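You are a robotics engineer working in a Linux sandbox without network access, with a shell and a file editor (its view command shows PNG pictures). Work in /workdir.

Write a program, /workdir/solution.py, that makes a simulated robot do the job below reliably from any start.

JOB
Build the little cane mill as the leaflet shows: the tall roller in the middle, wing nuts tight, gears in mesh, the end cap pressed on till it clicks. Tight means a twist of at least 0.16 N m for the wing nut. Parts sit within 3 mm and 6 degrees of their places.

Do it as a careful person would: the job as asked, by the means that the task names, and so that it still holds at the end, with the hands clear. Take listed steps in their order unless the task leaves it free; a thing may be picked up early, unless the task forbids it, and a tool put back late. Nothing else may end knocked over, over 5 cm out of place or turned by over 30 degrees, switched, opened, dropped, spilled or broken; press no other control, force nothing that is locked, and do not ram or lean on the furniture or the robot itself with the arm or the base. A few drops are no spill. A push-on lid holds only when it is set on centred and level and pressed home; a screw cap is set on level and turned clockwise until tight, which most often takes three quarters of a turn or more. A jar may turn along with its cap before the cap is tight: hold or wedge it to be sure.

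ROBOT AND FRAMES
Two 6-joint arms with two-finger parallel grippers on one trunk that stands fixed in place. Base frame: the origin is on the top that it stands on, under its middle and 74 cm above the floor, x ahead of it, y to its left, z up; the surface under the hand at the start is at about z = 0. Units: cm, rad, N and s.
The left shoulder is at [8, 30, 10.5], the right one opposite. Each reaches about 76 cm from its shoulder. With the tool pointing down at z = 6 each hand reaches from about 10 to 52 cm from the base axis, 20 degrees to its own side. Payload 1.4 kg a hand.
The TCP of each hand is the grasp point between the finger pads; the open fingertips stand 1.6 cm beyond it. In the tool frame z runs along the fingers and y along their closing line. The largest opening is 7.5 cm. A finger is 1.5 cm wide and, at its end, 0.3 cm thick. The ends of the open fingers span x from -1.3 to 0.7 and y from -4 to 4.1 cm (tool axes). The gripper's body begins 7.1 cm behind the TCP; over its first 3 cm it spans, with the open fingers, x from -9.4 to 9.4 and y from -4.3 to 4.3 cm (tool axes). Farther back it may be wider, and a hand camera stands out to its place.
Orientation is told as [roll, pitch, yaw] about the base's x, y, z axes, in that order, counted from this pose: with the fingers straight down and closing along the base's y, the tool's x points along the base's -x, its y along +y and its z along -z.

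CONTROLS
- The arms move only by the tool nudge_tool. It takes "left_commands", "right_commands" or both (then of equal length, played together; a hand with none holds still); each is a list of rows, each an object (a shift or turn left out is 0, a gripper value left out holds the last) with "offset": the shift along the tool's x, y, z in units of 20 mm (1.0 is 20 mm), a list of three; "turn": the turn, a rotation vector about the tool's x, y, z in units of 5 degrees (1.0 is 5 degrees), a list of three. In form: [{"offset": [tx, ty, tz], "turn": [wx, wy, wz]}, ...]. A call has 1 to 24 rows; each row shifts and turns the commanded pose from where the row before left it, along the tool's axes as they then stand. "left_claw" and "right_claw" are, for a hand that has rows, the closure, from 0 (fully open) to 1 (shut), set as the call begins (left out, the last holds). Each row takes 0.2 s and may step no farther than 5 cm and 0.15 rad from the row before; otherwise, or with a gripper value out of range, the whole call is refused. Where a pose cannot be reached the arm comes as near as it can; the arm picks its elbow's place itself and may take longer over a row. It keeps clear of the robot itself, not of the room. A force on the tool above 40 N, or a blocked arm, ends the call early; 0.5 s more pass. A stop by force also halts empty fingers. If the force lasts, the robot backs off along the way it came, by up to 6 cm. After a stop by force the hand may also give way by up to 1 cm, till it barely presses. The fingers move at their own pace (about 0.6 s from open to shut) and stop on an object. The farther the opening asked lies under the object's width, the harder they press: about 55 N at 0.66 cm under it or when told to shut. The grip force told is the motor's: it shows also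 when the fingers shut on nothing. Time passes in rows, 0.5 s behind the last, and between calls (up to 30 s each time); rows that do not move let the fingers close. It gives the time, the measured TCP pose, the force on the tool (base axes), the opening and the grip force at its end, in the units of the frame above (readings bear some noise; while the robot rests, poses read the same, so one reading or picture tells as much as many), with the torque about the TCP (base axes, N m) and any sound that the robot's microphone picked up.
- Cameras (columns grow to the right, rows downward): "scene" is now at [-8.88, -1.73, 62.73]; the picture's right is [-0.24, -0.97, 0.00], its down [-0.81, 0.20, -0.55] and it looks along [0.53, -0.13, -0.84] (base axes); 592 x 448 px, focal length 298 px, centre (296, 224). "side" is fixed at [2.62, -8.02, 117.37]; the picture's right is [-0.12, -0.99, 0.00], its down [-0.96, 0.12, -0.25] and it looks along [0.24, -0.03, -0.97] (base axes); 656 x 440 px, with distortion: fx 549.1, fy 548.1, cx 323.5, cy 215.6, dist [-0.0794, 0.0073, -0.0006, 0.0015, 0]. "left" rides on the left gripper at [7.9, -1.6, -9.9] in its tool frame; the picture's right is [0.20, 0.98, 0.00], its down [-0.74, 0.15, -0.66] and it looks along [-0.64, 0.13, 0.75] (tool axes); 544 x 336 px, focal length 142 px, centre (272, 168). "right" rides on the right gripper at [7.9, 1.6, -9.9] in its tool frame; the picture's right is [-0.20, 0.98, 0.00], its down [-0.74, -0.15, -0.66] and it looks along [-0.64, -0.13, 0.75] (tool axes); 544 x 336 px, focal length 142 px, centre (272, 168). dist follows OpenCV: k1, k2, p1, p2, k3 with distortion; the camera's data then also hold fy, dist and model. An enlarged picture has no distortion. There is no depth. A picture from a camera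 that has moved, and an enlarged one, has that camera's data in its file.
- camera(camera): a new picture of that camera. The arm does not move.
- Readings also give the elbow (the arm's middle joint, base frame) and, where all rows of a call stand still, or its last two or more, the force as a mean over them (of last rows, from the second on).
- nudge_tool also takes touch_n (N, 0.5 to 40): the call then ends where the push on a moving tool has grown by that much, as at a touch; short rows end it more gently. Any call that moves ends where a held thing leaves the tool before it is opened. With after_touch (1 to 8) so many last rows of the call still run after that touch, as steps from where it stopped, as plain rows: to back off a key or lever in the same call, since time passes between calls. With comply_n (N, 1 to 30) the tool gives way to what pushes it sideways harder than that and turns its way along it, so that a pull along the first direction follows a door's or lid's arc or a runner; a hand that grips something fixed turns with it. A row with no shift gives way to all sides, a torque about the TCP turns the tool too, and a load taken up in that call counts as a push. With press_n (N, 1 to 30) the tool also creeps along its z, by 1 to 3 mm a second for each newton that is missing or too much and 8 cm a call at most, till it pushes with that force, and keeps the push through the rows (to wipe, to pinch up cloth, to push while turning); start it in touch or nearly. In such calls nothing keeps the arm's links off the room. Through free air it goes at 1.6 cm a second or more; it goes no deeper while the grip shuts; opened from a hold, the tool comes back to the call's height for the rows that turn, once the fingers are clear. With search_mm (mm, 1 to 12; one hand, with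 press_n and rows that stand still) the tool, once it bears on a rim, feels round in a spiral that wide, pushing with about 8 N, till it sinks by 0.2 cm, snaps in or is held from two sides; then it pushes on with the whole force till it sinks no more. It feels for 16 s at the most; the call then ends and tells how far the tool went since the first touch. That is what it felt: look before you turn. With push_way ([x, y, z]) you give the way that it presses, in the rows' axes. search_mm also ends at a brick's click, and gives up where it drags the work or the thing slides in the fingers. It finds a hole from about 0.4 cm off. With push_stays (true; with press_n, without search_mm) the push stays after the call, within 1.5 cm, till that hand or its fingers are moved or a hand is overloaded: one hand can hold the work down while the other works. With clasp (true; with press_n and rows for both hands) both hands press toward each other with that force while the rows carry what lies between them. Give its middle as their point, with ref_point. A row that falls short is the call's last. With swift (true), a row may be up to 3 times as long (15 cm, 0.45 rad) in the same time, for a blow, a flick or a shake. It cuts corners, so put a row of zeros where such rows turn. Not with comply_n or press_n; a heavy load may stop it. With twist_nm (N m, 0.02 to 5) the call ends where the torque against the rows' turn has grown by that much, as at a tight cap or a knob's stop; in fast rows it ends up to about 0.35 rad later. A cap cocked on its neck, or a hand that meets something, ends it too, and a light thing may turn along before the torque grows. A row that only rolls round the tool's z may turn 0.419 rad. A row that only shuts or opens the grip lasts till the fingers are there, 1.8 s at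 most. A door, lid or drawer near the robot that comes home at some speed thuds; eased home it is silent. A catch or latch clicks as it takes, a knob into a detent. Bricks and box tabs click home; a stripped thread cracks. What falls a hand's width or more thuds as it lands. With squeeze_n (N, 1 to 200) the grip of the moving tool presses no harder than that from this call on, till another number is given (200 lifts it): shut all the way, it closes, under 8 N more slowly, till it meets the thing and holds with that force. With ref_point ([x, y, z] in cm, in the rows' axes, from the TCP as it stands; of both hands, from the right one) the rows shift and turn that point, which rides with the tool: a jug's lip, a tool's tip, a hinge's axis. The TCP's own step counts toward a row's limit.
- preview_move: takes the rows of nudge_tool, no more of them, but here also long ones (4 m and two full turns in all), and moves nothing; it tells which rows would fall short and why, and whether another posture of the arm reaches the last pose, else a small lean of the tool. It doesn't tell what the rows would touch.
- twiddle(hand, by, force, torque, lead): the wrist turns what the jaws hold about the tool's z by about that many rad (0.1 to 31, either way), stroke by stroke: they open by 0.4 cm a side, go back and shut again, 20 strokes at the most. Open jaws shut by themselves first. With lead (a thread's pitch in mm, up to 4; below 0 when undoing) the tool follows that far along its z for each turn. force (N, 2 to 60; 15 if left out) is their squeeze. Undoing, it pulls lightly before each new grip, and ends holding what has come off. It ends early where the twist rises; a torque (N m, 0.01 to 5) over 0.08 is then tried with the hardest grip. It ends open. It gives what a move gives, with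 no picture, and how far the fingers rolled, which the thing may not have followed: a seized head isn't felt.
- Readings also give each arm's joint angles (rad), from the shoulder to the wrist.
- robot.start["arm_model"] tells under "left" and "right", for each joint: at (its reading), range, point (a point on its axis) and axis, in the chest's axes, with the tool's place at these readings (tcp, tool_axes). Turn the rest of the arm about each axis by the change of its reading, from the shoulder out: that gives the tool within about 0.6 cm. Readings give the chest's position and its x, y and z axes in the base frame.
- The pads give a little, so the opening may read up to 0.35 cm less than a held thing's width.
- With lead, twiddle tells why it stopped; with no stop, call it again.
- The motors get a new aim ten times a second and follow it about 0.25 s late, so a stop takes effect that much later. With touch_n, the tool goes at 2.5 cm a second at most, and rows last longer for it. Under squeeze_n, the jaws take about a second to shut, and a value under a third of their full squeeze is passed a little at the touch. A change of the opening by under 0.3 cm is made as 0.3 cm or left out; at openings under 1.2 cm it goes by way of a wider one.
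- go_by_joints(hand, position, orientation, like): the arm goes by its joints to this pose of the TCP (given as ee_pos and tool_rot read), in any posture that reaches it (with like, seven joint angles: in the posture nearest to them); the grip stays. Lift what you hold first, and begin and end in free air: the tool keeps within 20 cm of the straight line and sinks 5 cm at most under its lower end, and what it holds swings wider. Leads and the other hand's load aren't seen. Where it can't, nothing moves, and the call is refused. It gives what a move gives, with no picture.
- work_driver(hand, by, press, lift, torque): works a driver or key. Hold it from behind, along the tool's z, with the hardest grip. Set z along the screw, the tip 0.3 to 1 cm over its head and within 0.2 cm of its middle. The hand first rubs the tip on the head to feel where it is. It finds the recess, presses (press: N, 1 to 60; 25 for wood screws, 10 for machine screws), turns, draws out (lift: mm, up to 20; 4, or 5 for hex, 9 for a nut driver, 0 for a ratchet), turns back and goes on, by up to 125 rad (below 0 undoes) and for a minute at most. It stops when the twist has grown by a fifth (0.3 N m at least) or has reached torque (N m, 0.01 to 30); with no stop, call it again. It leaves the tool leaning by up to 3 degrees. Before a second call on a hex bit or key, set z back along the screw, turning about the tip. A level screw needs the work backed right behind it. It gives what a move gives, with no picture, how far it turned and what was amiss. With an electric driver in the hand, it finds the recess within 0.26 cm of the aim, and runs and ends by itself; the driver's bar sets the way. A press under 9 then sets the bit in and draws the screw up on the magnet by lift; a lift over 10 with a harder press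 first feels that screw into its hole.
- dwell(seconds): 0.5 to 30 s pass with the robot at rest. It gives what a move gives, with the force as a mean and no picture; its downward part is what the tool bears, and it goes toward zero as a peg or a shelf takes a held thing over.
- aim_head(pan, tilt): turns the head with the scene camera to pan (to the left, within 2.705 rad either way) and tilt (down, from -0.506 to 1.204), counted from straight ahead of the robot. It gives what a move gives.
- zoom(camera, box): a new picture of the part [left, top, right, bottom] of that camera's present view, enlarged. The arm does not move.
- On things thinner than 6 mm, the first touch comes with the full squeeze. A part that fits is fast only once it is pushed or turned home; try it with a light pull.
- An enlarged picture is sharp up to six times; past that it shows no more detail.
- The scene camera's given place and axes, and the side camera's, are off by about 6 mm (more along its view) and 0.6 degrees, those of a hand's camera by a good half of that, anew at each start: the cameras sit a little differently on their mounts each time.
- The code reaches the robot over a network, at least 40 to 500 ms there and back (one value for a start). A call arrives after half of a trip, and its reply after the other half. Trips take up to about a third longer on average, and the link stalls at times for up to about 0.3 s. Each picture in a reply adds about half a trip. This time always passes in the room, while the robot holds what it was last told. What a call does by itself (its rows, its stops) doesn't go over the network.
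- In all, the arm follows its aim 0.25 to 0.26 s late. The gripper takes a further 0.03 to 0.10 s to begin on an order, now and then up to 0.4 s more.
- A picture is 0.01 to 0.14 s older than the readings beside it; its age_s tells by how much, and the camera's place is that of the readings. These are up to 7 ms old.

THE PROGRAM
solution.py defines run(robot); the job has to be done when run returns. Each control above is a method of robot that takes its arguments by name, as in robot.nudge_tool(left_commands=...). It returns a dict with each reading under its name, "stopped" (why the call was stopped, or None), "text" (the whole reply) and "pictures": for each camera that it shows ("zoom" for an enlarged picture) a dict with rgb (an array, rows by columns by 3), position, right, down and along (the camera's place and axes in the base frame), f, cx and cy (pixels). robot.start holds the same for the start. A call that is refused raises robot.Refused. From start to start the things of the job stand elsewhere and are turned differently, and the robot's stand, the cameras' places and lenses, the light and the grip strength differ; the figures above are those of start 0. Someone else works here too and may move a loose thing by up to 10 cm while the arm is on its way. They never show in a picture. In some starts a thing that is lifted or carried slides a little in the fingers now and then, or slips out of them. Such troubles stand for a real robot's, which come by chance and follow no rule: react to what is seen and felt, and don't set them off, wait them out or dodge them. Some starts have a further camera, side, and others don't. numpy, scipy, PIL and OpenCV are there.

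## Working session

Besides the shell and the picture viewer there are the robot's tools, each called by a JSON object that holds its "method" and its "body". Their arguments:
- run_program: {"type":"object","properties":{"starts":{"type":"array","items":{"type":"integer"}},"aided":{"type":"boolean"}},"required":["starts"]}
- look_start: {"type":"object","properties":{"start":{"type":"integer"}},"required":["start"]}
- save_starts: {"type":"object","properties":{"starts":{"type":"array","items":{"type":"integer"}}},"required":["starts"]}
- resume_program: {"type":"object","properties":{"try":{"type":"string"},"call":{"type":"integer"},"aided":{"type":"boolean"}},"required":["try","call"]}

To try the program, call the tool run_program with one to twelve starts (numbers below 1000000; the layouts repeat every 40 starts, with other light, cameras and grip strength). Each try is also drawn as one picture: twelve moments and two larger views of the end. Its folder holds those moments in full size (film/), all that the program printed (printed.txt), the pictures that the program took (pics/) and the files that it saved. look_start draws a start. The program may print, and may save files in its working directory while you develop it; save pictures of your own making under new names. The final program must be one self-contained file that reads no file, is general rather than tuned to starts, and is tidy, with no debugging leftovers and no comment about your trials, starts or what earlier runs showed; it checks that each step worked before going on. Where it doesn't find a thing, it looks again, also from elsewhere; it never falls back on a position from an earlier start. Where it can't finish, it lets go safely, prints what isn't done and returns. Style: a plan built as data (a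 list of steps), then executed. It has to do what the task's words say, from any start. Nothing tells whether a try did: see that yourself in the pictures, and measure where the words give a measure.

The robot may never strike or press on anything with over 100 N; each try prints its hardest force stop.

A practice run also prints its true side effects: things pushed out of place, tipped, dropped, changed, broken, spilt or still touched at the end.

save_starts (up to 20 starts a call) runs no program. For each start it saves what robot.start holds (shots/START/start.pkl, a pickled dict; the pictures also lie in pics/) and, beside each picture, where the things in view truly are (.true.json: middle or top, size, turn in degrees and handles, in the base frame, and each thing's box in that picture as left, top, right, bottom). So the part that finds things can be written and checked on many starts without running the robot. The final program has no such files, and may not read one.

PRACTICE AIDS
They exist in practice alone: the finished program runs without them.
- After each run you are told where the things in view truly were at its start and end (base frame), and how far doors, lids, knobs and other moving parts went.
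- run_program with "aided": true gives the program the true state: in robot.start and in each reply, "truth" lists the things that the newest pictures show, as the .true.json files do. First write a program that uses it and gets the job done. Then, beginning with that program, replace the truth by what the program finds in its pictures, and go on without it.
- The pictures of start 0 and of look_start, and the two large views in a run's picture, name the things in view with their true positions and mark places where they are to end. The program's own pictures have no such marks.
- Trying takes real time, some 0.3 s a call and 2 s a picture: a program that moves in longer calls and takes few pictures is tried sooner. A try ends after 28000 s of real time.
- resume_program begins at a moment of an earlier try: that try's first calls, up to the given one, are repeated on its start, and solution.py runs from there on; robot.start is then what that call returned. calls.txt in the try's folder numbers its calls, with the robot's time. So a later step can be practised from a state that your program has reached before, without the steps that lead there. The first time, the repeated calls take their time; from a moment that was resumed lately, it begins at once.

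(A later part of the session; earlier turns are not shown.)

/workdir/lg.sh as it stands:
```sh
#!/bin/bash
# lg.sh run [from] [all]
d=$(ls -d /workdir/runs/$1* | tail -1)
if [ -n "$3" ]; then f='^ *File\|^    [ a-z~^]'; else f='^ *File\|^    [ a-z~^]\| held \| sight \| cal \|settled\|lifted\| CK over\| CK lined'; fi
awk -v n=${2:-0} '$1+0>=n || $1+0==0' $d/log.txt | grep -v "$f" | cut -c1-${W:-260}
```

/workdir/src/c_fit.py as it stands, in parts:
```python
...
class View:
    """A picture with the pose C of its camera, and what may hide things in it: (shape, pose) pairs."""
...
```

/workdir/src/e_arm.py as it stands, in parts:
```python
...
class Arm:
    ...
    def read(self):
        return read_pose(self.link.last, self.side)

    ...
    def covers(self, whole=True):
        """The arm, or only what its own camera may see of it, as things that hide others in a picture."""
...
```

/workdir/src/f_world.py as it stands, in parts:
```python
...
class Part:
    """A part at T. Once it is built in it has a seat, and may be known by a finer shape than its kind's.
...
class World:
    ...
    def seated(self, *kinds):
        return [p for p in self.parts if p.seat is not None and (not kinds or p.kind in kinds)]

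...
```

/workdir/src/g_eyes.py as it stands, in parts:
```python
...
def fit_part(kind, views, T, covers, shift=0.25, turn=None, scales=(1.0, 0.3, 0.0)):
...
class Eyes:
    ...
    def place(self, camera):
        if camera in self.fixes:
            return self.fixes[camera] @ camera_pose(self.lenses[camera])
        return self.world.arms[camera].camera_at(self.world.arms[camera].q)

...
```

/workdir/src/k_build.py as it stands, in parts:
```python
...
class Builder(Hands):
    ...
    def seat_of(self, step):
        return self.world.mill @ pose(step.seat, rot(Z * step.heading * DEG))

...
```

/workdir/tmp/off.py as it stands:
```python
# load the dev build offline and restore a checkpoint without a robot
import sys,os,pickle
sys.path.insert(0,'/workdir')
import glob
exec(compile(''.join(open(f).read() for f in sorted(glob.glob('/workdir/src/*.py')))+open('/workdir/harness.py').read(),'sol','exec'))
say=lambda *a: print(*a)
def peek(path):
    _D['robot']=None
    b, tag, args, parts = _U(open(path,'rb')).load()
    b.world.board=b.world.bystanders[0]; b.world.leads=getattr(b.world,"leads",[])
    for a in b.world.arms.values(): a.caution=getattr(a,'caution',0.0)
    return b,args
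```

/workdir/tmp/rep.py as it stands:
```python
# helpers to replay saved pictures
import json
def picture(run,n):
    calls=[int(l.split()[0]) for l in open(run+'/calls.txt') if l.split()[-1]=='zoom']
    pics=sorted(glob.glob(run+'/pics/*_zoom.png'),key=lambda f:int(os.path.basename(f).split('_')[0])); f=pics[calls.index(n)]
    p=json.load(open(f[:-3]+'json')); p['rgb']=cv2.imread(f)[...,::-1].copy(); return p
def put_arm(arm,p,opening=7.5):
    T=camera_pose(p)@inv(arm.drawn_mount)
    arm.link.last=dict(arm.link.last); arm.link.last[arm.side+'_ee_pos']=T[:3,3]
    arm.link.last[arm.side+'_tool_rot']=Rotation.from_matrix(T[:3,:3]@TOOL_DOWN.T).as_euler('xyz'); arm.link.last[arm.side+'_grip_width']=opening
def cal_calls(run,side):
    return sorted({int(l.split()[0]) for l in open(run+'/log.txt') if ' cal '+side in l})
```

```bash
cd /workdir && W=220 ./lg.sh 042_start126 718 all | grep -v still | head -40; echo; W=220 ./lg.sh 042_start126 470 all | head -24; echo; W=220 ./lg.sh 042_start158 990 all | head -34;  W=220 ./lg.sh 041_start81 820 all | head -44
```

```text
TypeError: cannot unpack non-iterable NoneType object

 718 2523 opened [-0.06  0.09  0.08] [-0.01 -0.11  0.01]
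 719 2525 route start the left wing nut left 6.0 [ 2.   40.    0.89] tilt 90 w 4.2 lean 40 [0.   1.06 2.38]
 725 2538 sight wing nut [0.44 0.36 0.43] [437, 217, 450] part [ 0.3  -0.07 -0.07] tool [ 0.26 -0.08  0.35]
 725 2568 route start the left wing nut left 7.6 [ 2.31 39.93  0.83] tilt 89 w 4.0 lean 39 [0.29 1.02 2.38]
 729 2591 sight wing nut [0.44 0.45 0.46] [450, 213, 447] part [-0.   -0.01 -0.03] tool [ 0.05  0.02 -0.21]
 733 2601 at grip None [-0.01 -0.04  0.15] open 5.69/5.80 [0.9, -0.1, 0.9]
 734 2611 gripped 3.96 of 4.05 58.2 [2.0, 1.1, 0.5]
 735 2616 lifted [0.5, 0.6, -1.2] 3.96 [0.08 0.09 3.05] [ 0.06  0.22 -0.08 -0.22 -0.28  0.11]
 738 2619 held wing nut [0.44 0.  ] [0.44 0.42 0.48] [378, 177, 382] place [-0.04  0.06 -0.12] [0.03 1.95 0.41] tool [-0.02 -0.03 -0.02] 0.4
 740 2627 CK over start the left wing nut
 744 2631 held wing nut [0.5  0.49] [0.55 0.41 0.   0.  ] [363, 181, 0, 0] place [ 0.05 -0.03 -0.08] [-0.95 -0.9  -1.73] tool [-0.09 -0.11 -0.06] 0.5
 744 2631   off [-0.18  0.26  0.77] [-0.62 -0.69 -2.15]
 751 2640 held wing nut [0.47 0.5 ] [0.51 0.39 0.   0.  ] [367, 183, 0, 0] place [ 0.  0. -0.] [-0.15  0.04  0.21] tool [0.05 0.05 0.  ] 0.2
 751 2641   off [ 0.   -0.04  0.31] [0.   0.1  0.42]
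 751 2641 CK lined
 752 2644    down 0 [-0.06  0.02  0.71] [0.12 0.17 0.32] [0.6, -2.1, -0.6] 
 753 2649    down 0 [-0.04  0.05 -0.07] [ 0.76 -0.06 -0.79] [1.5, -2.1, 2.8] 
 754 2658    down 3 [-0.33  0.88 -0.62] [ 2.59  0.72 -0.23] [0.6, 0.3, -0.2] stopped in row 2 (left hand): the held thing left the tool; the commanded pose is now the measured one
 754 2658 TROUBLE the wing nut slipped out of the fingers 
 754 2658 CK step start the left wing nut
 759 2669 mill 0.69 [202, 224] [-0.01  0.03 -0.  ] -0.01
 783 2692    [-6.1 19.9  1.2] wing nut score 0.07 worth -5.2 [-6.51 19.02  1.97] 122
 785 2698    [-5.8 27.7  1.2] wing nut score 0.09 worth -5.2 [-6.07 27.82  1.33] 49
 801 2717    [-6.1 19.9  1.2] wing nut score 0.07 worth -5.3 [-6.52 19.02  1.99] 122
 803 2723    [-5.8 27.7  1.2] wing nut score 0.10 worth -5.0 [-6.07 27.81  1.32] 48
 811 2739    [ 2.9 17.2  1.2] wing nut score 0.18 worth -2.8 [ 2.59 17.01  0.89] 96
 814 2748    [-5.5 27.4  1.2] wing nut score 0.10 worth -4.6 [-6.06 27.8   1.33] 46
 817 2758    [-5.5 19.6  1.2] wing nut score 0.11 worth -5.0 [-6.07 19.11  1.15] 89
 833 2792    [-5.8 27.4  1.2] wing nut score 0.07 worth -11.8 [-6.85 26.73 -0.02] 120
 836 2801    [-5.8 19.6  1.2] wing nut score 0.08 worth -6.8 [-7.15 18.75  0.35] 119
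 839 2809    [14.9 16.   1.2] wing nut score 0.19 worth -1.7 [15.49 14.98  2.22] 122
 845 2822    [-6.1 20.8  1.2] wing nut score 0.09 worth -8.4 [-5.27 20.91  1.11] 90
 848 2832    [-6.1 28.6  1.2] wing nut score 0.08 worth -8.4 [-5.96 27.82  1.22] 44
 858 2853    [-13.6   4.6   0. ] wing nut score 0.18 worth -10.3 [-13.05   3.3    1.42] 27
 861 2862    [-4.9 19.9  1.2] wing nut score 0.10 worth -7.5 [-6.07 19.1   1.45] 121
 869 2881    [-4.9 28.6  1.2] wing nut score 0.08 worth -8.4 [-5.22 29.05  2.1 ] 130
 871 2886 mill 0.69 [202, 224] [-0.01  0.03 -0.  ] -0.01
 871 2886 TROUBLE no wing nut is in sight 

 470 1446    down 0 [-0.03 -0.    4.01] [-0.07  0.18  0.04] [1.4, 0.5, 0.3] 
 471 1456    down 0 [-0.01  0.01  2.85] [0.02 0.11 0.1 ] [1.6, 1.6, -0.5] 
 472 1465    down 0 [0.02 0.01 1.61] [-0.06  0.03  0.06] [1.5, 0.6, 0.7] 
 473 1473    down 0 [ 0.06 -0.02  0.42] [ 0.02  0.11 -0.02] [-0.4, -0.3, -0.4] 
 474 1481    down 0 [ 0.07 -0.01 -0.01] [-0.01 -0.01 -0.06] [2.2, 1.6, 4.3] 
 475 1488    down 3 [ 0.05  0.05 -0.05] [ 0.33 -0.23  0.08] [-1.7, -1.5, 2.9] 
 477 1499 opened [-0.05 -0.06 -0.05] [ 0.1  -0.    0.11]
 481 1505 seen spacer [0.61 0.53] [0.61 0.74 0.  ] [246, 137, 0] place [-0.    0.    0.04] [ 0.16  0.02 -0.  ] tool [-0.1   0.05 -0.02] 0.2
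 482 1507 TRUE [([32.5, -11.2, 7.6], -102.0, 0), ([32.5, -32.9, 7.6], -147.0, 0)]
 482 1507 CK step put on the bridge
 484 1509 mill 0.71 [156, 212] [-0.02  0.01 -0.  ] -0.01
 484 1510 route put on the bridge right 3.6 [14.99 -0.    1.31] tilt 1 w 4.6 lean 20 [0.   0.74 1.57]
 488 1517 sight bridge [0.73 0.8  0.64] [323, 450, 320] part [-0.    0.    0.02] tool [-0.05  0.02 -0.14]
 492 1521 at grip None [0.02 0.04 0.05] open 6.37/6.40 [4.4, -0.5, 0.4]
 493 1527 gripped 4.57 of 4.60 59.0 [-2.0, -0.4, 0.1]
 494 1533 lifted [0.2, 0.5, -4.3] 4.57 [ 0.1  -0.01  3.19] [-0.11  0.11 -0.04 -0.18 -0.3  -0.05]
 497 1537 held bridge [0.62 0.  ] [0.62 0.76 0.64] [148, 332, 275] place [0.04 0.04 0.04] [0.11 0.17 0.29] tool [-0.02 -0.01 -0.08] 0.1
 497 1537 TROUBLE cannot unpack non-iterable NoneType object Traceback (most recent call last):
TypeError: cannot unpack non-iterable NoneType object

 497 1537 CK step put on the bridge
 499 1541    down 0 [0.02 0.03 2.1 ] [0.08 0.04 0.02] [-0.7, 0.5, -1.7] 
 500 1543    down 0 [-0.01  0.01  1.14] [ 0.08  0.04 -0.04] [0.0, 0.0, -2.0] 
 501 1546    down 0 [ 0.   -0.03  0.07] [0.08 0.04 0.02] [1.2, 0.6, -1.7] 

 994 2939 sight end cap [0.61 0.   0.  ] [265, 0, 0] part [-0.03 -0.04  0.02] tool [ 0.12  0.16 -0.09]
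 999 2942 at grip None [0.02 0.01 0.13] open 2.79/2.80 [0.8, -2.0, 1.3]
1000 2944 gripped 2.04 of 2.20 54.5 [-0.5, -0.2, 0.3]
1001 2946 lifted [0.4, 0.0, -0.4] 1.95 [-0.01  0.07  3.09] [-0.   -0.34  0.81 -0.64 -0.04  0.01]
1004 2949 held end cap [0.59 0.  ] [0.59 0.   0.  ] [192, 0, 0] place [0.02 0.01 0.17] [ 0.29 -0.08  0.06] tool [ 0. -0.  0.] 0.0
1006 2959 CK over press on the end cap
1010 2963 held end cap [0.56 0.28] [0.61 0.51 0.   0.61] [191, 191, 0, 117] place [-0.08  0.    0.12] [-0.13  0.71  0.02] tool [-0.13  0.05  0.09] 0.6
1010 2965 held end cap [0.56 0.28] [0.61 0.51 0.   0.61] [191, 191, 0, 117] place [-0.08  0.    0.13] [-0.11  0.71  0.  ] tool [-0.14  0.05  0.09] 0.6
1010 2967 held end cap [0.56 0.28] [0.61 0.52 0.   0.56] [188, 188, 0, 121] place [-0.11 -0.01  0.18] [ 0.2   0.69 -0.16] tool [-0.22  0.04  0.08] 3.1
1010 2967 TROUBLE the end cap in the hand can't be made out 
1010 2967 CK step press on the end cap
1014 2987    down 0 [-0.04 -0.06  1.69] [ 0.16 -0.2   0.29] [-1.6, -1.3, 0.3] 
1015 2989    down 0 [-0.04 -0.05  0.54] [ 0.26 -0.25  0.27] [0.7, 2.6, -0.4] 
1016 2990    down 0 [-0.02  0.   -0.06] [ 0.23 -0.3   0.38] [-0.2, -0.9, 0.7] 
1017 2991    down 3 [ 0.03 -0.07 -0.15] [ 0.15 -0.32  0.4 ] [-0.7, -1.1, 4.3] 
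1019 2993 opened [0.1  0.04 0.02] [-0.13 -0.11 -0.29]
1024 3004 mill 0.65 [198, 279] [-0.04  0.02 -0.  ] -0.04
1026 3005    still end cap 0.57 [270, 300] [ 0.04 -0.07 -0.18]
1028 3007 mill 0.66 [198, 279] [-0.04  0.02 -0.  ] -0.04
1028 3007 route press on the end cap right 3.5 [-18.    22.    -0.11] tilt 90 w 2.2 lean 30 [ 0.   -0.89  1.55]
1035 3020 sight end cap [0.57 0.54 0.  ] [257, 241, 0] part [-0.02 -0.07 -0.03] tool [ 0.07 -0.01  0.08]
1040 3025 at grip None [0.01 0.02 0.08] open 4.05/4.00 [0.8, -0.5, 2.2]
1041 3027 gripped 1.95 of 2.20 55.0 [-0.4, -1.1, -0.2]
1042 3030 lifted [2.2, 2.6, -0.3] 1.95 [ 0.05 -0.01  3.18] [-0.11  0.05 -0.02  0.03 -0.01 -0.13]
1045 3032 held end cap [0.63 0.  ] [0.63 0.   0.  ] [137, 0, 0] place [ 0.01  0.01 -0.14] [-0.54 -0.12 -0.04] tool [0. 0. 0.] 0.0
1048 3046 CK over press on the end cap
1052 3051 held end cap [0.59 0.43] [0.65 0.53 0.   0.56] [138, 138, 0, 77] place [0. 0. 0.] [ 1.09 -0.47  0.  ] tool [ 0.07 -0.05  0.08] 0.2
1052 3051   off [-0.05  0.03  0.99] [ 0.77 -0.54 -0.  ]
1059 3062 held end cap [0.63 0.42] [0.68 0.58 0.   0.48] [138, 138, 0, 55] place [-0. -0.  0.] [-0. -0.  0.] tool [-0.08  0.05  0.03] 0.2
1059 3062   off [-0.06 -0.04  0.23] [-0.24  0.28  0.  ]
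1059 3062 CK lined
1060 3071    down 0 [-0.02 -0.03  0.81] [-0.19 -0.75 -0.01] [-0.4, 2.2, 2.4] 
1061 3082    down 0 [-0.01 -0.04  0.78] [-0.29 -1.22 -0.09] [1.0, 1.9, 1.0] 
1062 3092    down 3 [-0.1   0.08  0.66] [ 0.14 -0.21  0.08] [0.2, 1.1, 2.8] 
 820 2840 mill 0.71 [245, 165] [-0.05  0.02 -0.  ] -0.11
 824 2847 turn side roller ['-34:0.42', '-32:0.42', '-14:0.24', '2:0.26', '23:0.42', '24:0.42'] -> 25.8 [242, 250]
 826 2850 turn gear ['-12:0.16', '-9:0.19', '0:0.61', '0:0.61', '0:0.61', '8:0.18'] -> -0.6 [450, 450]
 826 2850 route mesh the right gear right 1.6 [ 14.48 -32.49   1.25] tilt 0 w 2.4 lean 20 [-0.24  0.42  2.99]
 831 2857 sight gear [0.65 0.61 0.56] [367, 220, 157] part [ 0.    0.   -0.01] tool [0.18 0.07 0.22]
 836 2873 at grip None [-0.02 -0.    0.04] open 4.11/4.20 [-1.3, -0.1, 2.6]
 837 2877 gripped 2.11 of 2.35 59.7 [-1.2, -0.6, 2.4]
 838 2883 lifted [0.0, -0.1, -2.6] 2.11 [-0.14  0.12  2.79] [ 0.06  0.1   0.72 -0.4  -0.04  0.03]
 842 2887 held gear [0.63 0.  ] [0.63 0.56 0.57] [275, 170, 136] place [-0.11  0.03  0.12] [-0.01 -0.29  0.16] tool [-0.12  0.08 -0.14] 0.1
 843 2892 CK over mesh the right gear
 847 2898 held gear [0.52 0.5 ] [0.53 0.51 0.56 0.43] [450, 183, 241, 38] place [ 0.  0. -0.] [-0.68 -0.01 -0.25] tool [ 0.05 -0.01  0.08] 0.4
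 847 2898   off [-0.32 -0.02  1.17] [-0.59  0.28  0.21]
 852 2906 held gear [0.53 0.5 ] [0.53 0.51 0.54 0.47] [450, 183, 244, 58] place [0. 0. 0.] [0.24 0.12 0.05] tool [ 0.01 -0.01 -0.  ] 0.1
 852 2906   off [0.04 0.03 0.26] [ 0.3   0.14 -0.08]
 852 2906 CK lined
 853 2909    down 0 [-0.03  0.03  0.63] [-0.17  0.15 -0.12] [1.6, 0.9, -0.1] 
 854 2913    down 0 [-0.02 -0.02 -0.04] [-0.07  0.2  -0.2 ] [2.4, 1.0, 2.9] 
 856 2930    down 0 [ 0.02 -0.01  1.09] [ 0.19 -0.57 -0.08] [-0.4, 0.3, 8.3] 
 857 2939    down 3 [-0.09  0.1   1.08] [ 0.36  0.01 -0.14] [-0.3, -1.0, 3.2] 
 858 2955    down 6 [0.05 0.02 1.07] [ 0.35  0.3  -0.24] [-1.9, -0.8, 6.9] 
 859 2976    down 9 [0.   0.07 1.  ] [ 0.58 -0.06 -0.69] [-2.2, -1.1, 12.0] 
 860 2995    down 12 [-0.02  0.09  0.96] [ 0.37  0.17 -1.19] [-1.6, -1.5, 15.4] 
 860 2995 TROUBLE the gear doesn't go down 
 860 2995 CK step mesh the right gear
 865 3022    down 0 [-0.01 -0.09  1.65] [0.04 0.11 0.22] [1.6, 1.6, -1.7] 
 866 3024    down 0 [-0.04 -0.06  0.52] [ 0.24 -0.01  0.22] [0.4, 0.1, -1.3] 
 867 3025    down 0 [-0.15 -0.14 -0.04] [0.14 0.04 0.28] [0.0, 0.7, 2.6] 
 868 3027    down 3 [-0.2  -0.18 -0.08] [-0.11  0.06  0.29] [0.3, -2.3, 3.9] 
 870 3029 opened [-0.01  0.19 -0.13] [ 0.04 -0.35 -0.39]
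 875 3039 mill 0.71 [245, 308] [-0.03  0.03 -0.  ] -0.06
 877 3041    still crank 0.54 [300, 300] [-0.02  0.04  0.07]
 879 3042    still end cap 0.65 [260, 260] [-0.01  0.02  0.02]
 881 3044    still gear 0.58 [300, 297] [-0.28 -0.37 -0.1 ]
 883 3046    still gear 0.62 [253, 270] [ 0.02 -0.01 -0.02]
 885 3048 mill 0.71 [245, 308] [-0.03  0.03 -0.  ] -0.06
 887 3050 turn side roller ['-16:0.45', '-14:0.46', '-13:0.46', '-11:0.45', '12:0.25', '32:0.34'] -> 11.7 [242, 245]
 889 3053 turn gear ['-12:0.16', '-9:0.19', '-0:0.61', '-0:0.61', '0:0.61', '8:0.19'] -> -0.6 [450, 450]
 889 3053 route mesh the right gear right 1.6 [-18.  12.   0.] tilt 0 w 2.4 lean 20 [-0.24  0.42  2.99]
 895 3066 sight gear [0.62 0.2  0.  ] [365, 98, 0] part [ 0.06 -0.22 -0.  ] tool [0.3  0.02 0.1 ]
 900 3071 at grip None [-0.03  0.03  0.02] open 4.11/4.20 [-0.5, 0.6, 1.2]
 901 3073 gripped 2.11 of 2.35 60.0 [-0.2, -0.4, 3.2]
 902 3076 lifted [-0.6, 2.0, -3.5] 2.11 [-0.05 -0.24  2.88] [-0.07  0.05  0.64 -0.25 -0.14 -0.12]
 906 3080 held gear [0.61 0.  ] [0.61 0.19 0.  ] [275, 50, 0] place [ 0.02  0.02 -0.02] [-0.22 -0.3  -0.27] tool [-0.02 -0.02 -0.01] 0.0
 907 3088 CK over mesh the right gear
```

```bash
cd /workdir && export OMP_NUM_THREADS=1 OPENBLAS_NUM_THREADS=1
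cat > tmp/st.py <<'E'
# scores of seated parts (present) and of the next seat (absent) in the mill views taken at each step
exec(open('tmp/off.py').read()); exec(open('tmp/rep.py').read())
import collections
S=collections.defaultdict(list)
for run in sys.argv[1:]:
    L=open(run+'/log.txt').read().splitlines()
    for l,nx in zip(L,L[1:]):
        if 'TROUBLE' in l and 'gear' not in l and 'no longer' not in l: break
        if 'CK step' in l and ' mill ' in nx and int(nx.split()[0])==int(l.split()[0])+2:
            n=int(l.split()[0]); b,(step,)=peek(run+'/ck/%04d.pkl'%n); w=b.world; e=b.eyes
            cov=[c for a in w.arms.values() for c in a.covers()]
            views=[View(picture(run,n+1+i),e.place(c),c,cov,e.greys[c]) for i,c in enumerate(e.fixes)]
            ghost=Part(step.kind,b.seat_of(step))
            for p in w.seated()+[ghost]*(step.skill!='tighten'):
                for tag,vs in (('both',views),('scene',views[:1])):
                    fit,T=fit_part(p.kind,vs,p.T,w.covers([p]),0.1,1.0,(0.5,0.0))
                    if sum(fit.counts)>80: S[tag,p.kind.name,p is not ghost].append(fit.score)
for k in sorted(S): print(k,len(S[k]),np.percentile(S[k],[0,2,10,50,90,100]))
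E
python3 tmp/st.py runs/042_start124 runs/042_start125 runs/042_start158 runs/041_start83 runs/041_start89 runs/041_start81 runs/042_start126
```

```text
('both', 'bridge', False) 7 [0.12 0.13 0.14 0.17 0.21 0.21]
('both', 'bridge', True) 54 [0.58 0.59 0.61 0.65 0.69 0.7 ]
('both', 'bush', False) 21 [0.11 0.12 0.13 0.2  0.26 0.31]
('both', 'bush', True) 57 [0.54 0.58 0.59 0.63 0.67 0.7 ]
('both', 'crank', False) 4 [0.12 0.12 0.13 0.15 0.17 0.18]
('both', 'crank', True) 6 [0.39 0.39 0.39 0.47 0.56 0.6 ]
('both', 'end cap', False) 6 [0.08 0.08 0.08 0.1  0.16 0.17]
('both', 'gear', False) 17 [0.05 0.05 0.05 0.06 0.08 0.09]
('both', 'gear', True) 53 [0.46 0.48 0.5  0.54 0.58 0.64]
('both', 'king roller', False) 7 [0.05 0.05 0.05 0.09 0.15 0.16]
('both', 'king roller', True) 89 [0.32 0.41 0.48 0.53 0.6  0.66]
('both', 'side roller', False) 14 [0.06 0.06 0.07 0.11 0.15 0.17]
('both', 'side roller', True) 155 [0.41 0.44 0.51 0.56 0.65 0.69]
('both', 'spacer', False) 14 [0.06 0.06 0.07 0.1  0.16 0.21]
('both', 'spacer', True) 127 [0.54 0.56 0.57 0.6  0.66 0.71]
('both', 'wing nut', False) 10 [0.03 0.03 0.03 0.05 0.08 0.1 ]
('both', 'wing nut', True) 78 [0.4  0.42 0.45 0.5  0.54 0.61]
('scene', 'bridge', False) 7 [0.11 0.11 0.12 0.13 0.14 0.15]
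('scene', 'bridge', True) 54 [0.63 0.65 0.66 0.69 0.71 0.72]
('scene', 'bush', False) 17 [0.17 0.17 0.18 0.22 0.24 0.26]
('scene', 'bush', True) 47 [0.54 0.58 0.6  0.65 0.68 0.71]
('scene', 'crank', False) 4 [0.16 0.16 0.16 0.18 0.19 0.2 ]
('scene', 'crank', True) 6 [0.44 0.45 0.48 0.53 0.58 0.6 ]
('scene', 'end cap', False) 6 [0.08 0.08 0.08 0.1  0.14 0.15]
('scene', 'gear', False) 17 [0.04 0.04 0.04 0.06 0.06 0.06]
('scene', 'gear', True) 52 [0.48 0.51 0.52 0.57 0.6  0.63]
('scene', 'king roller', False) 6 [0.05 0.05 0.06 0.09 0.09 0.09]
('scene', 'king roller', True) 85 [0.07 0.28 0.52 0.59 0.63 0.67]
('scene', 'side roller', False) 9 [0.06 0.06 0.06 0.08 0.16 0.17]
('scene', 'side roller', True) 150 [0.04 0.51 0.57 0.62 0.67 0.69]
('scene', 'spacer', False) 11 [0.06 0.06 0.06 0.08 0.13 0.14]
('scene', 'spacer', True) 127 [0.55 0.58 0.59 0.65 0.68 0.71]
('scene', 'wing nut', False) 10 [0.03 0.03 0.03 0.06 0.07 0.1 ]
('scene', 'wing nut', True) 70 [0.44 0.46 0.48 0.52 0.56 0.61]
```

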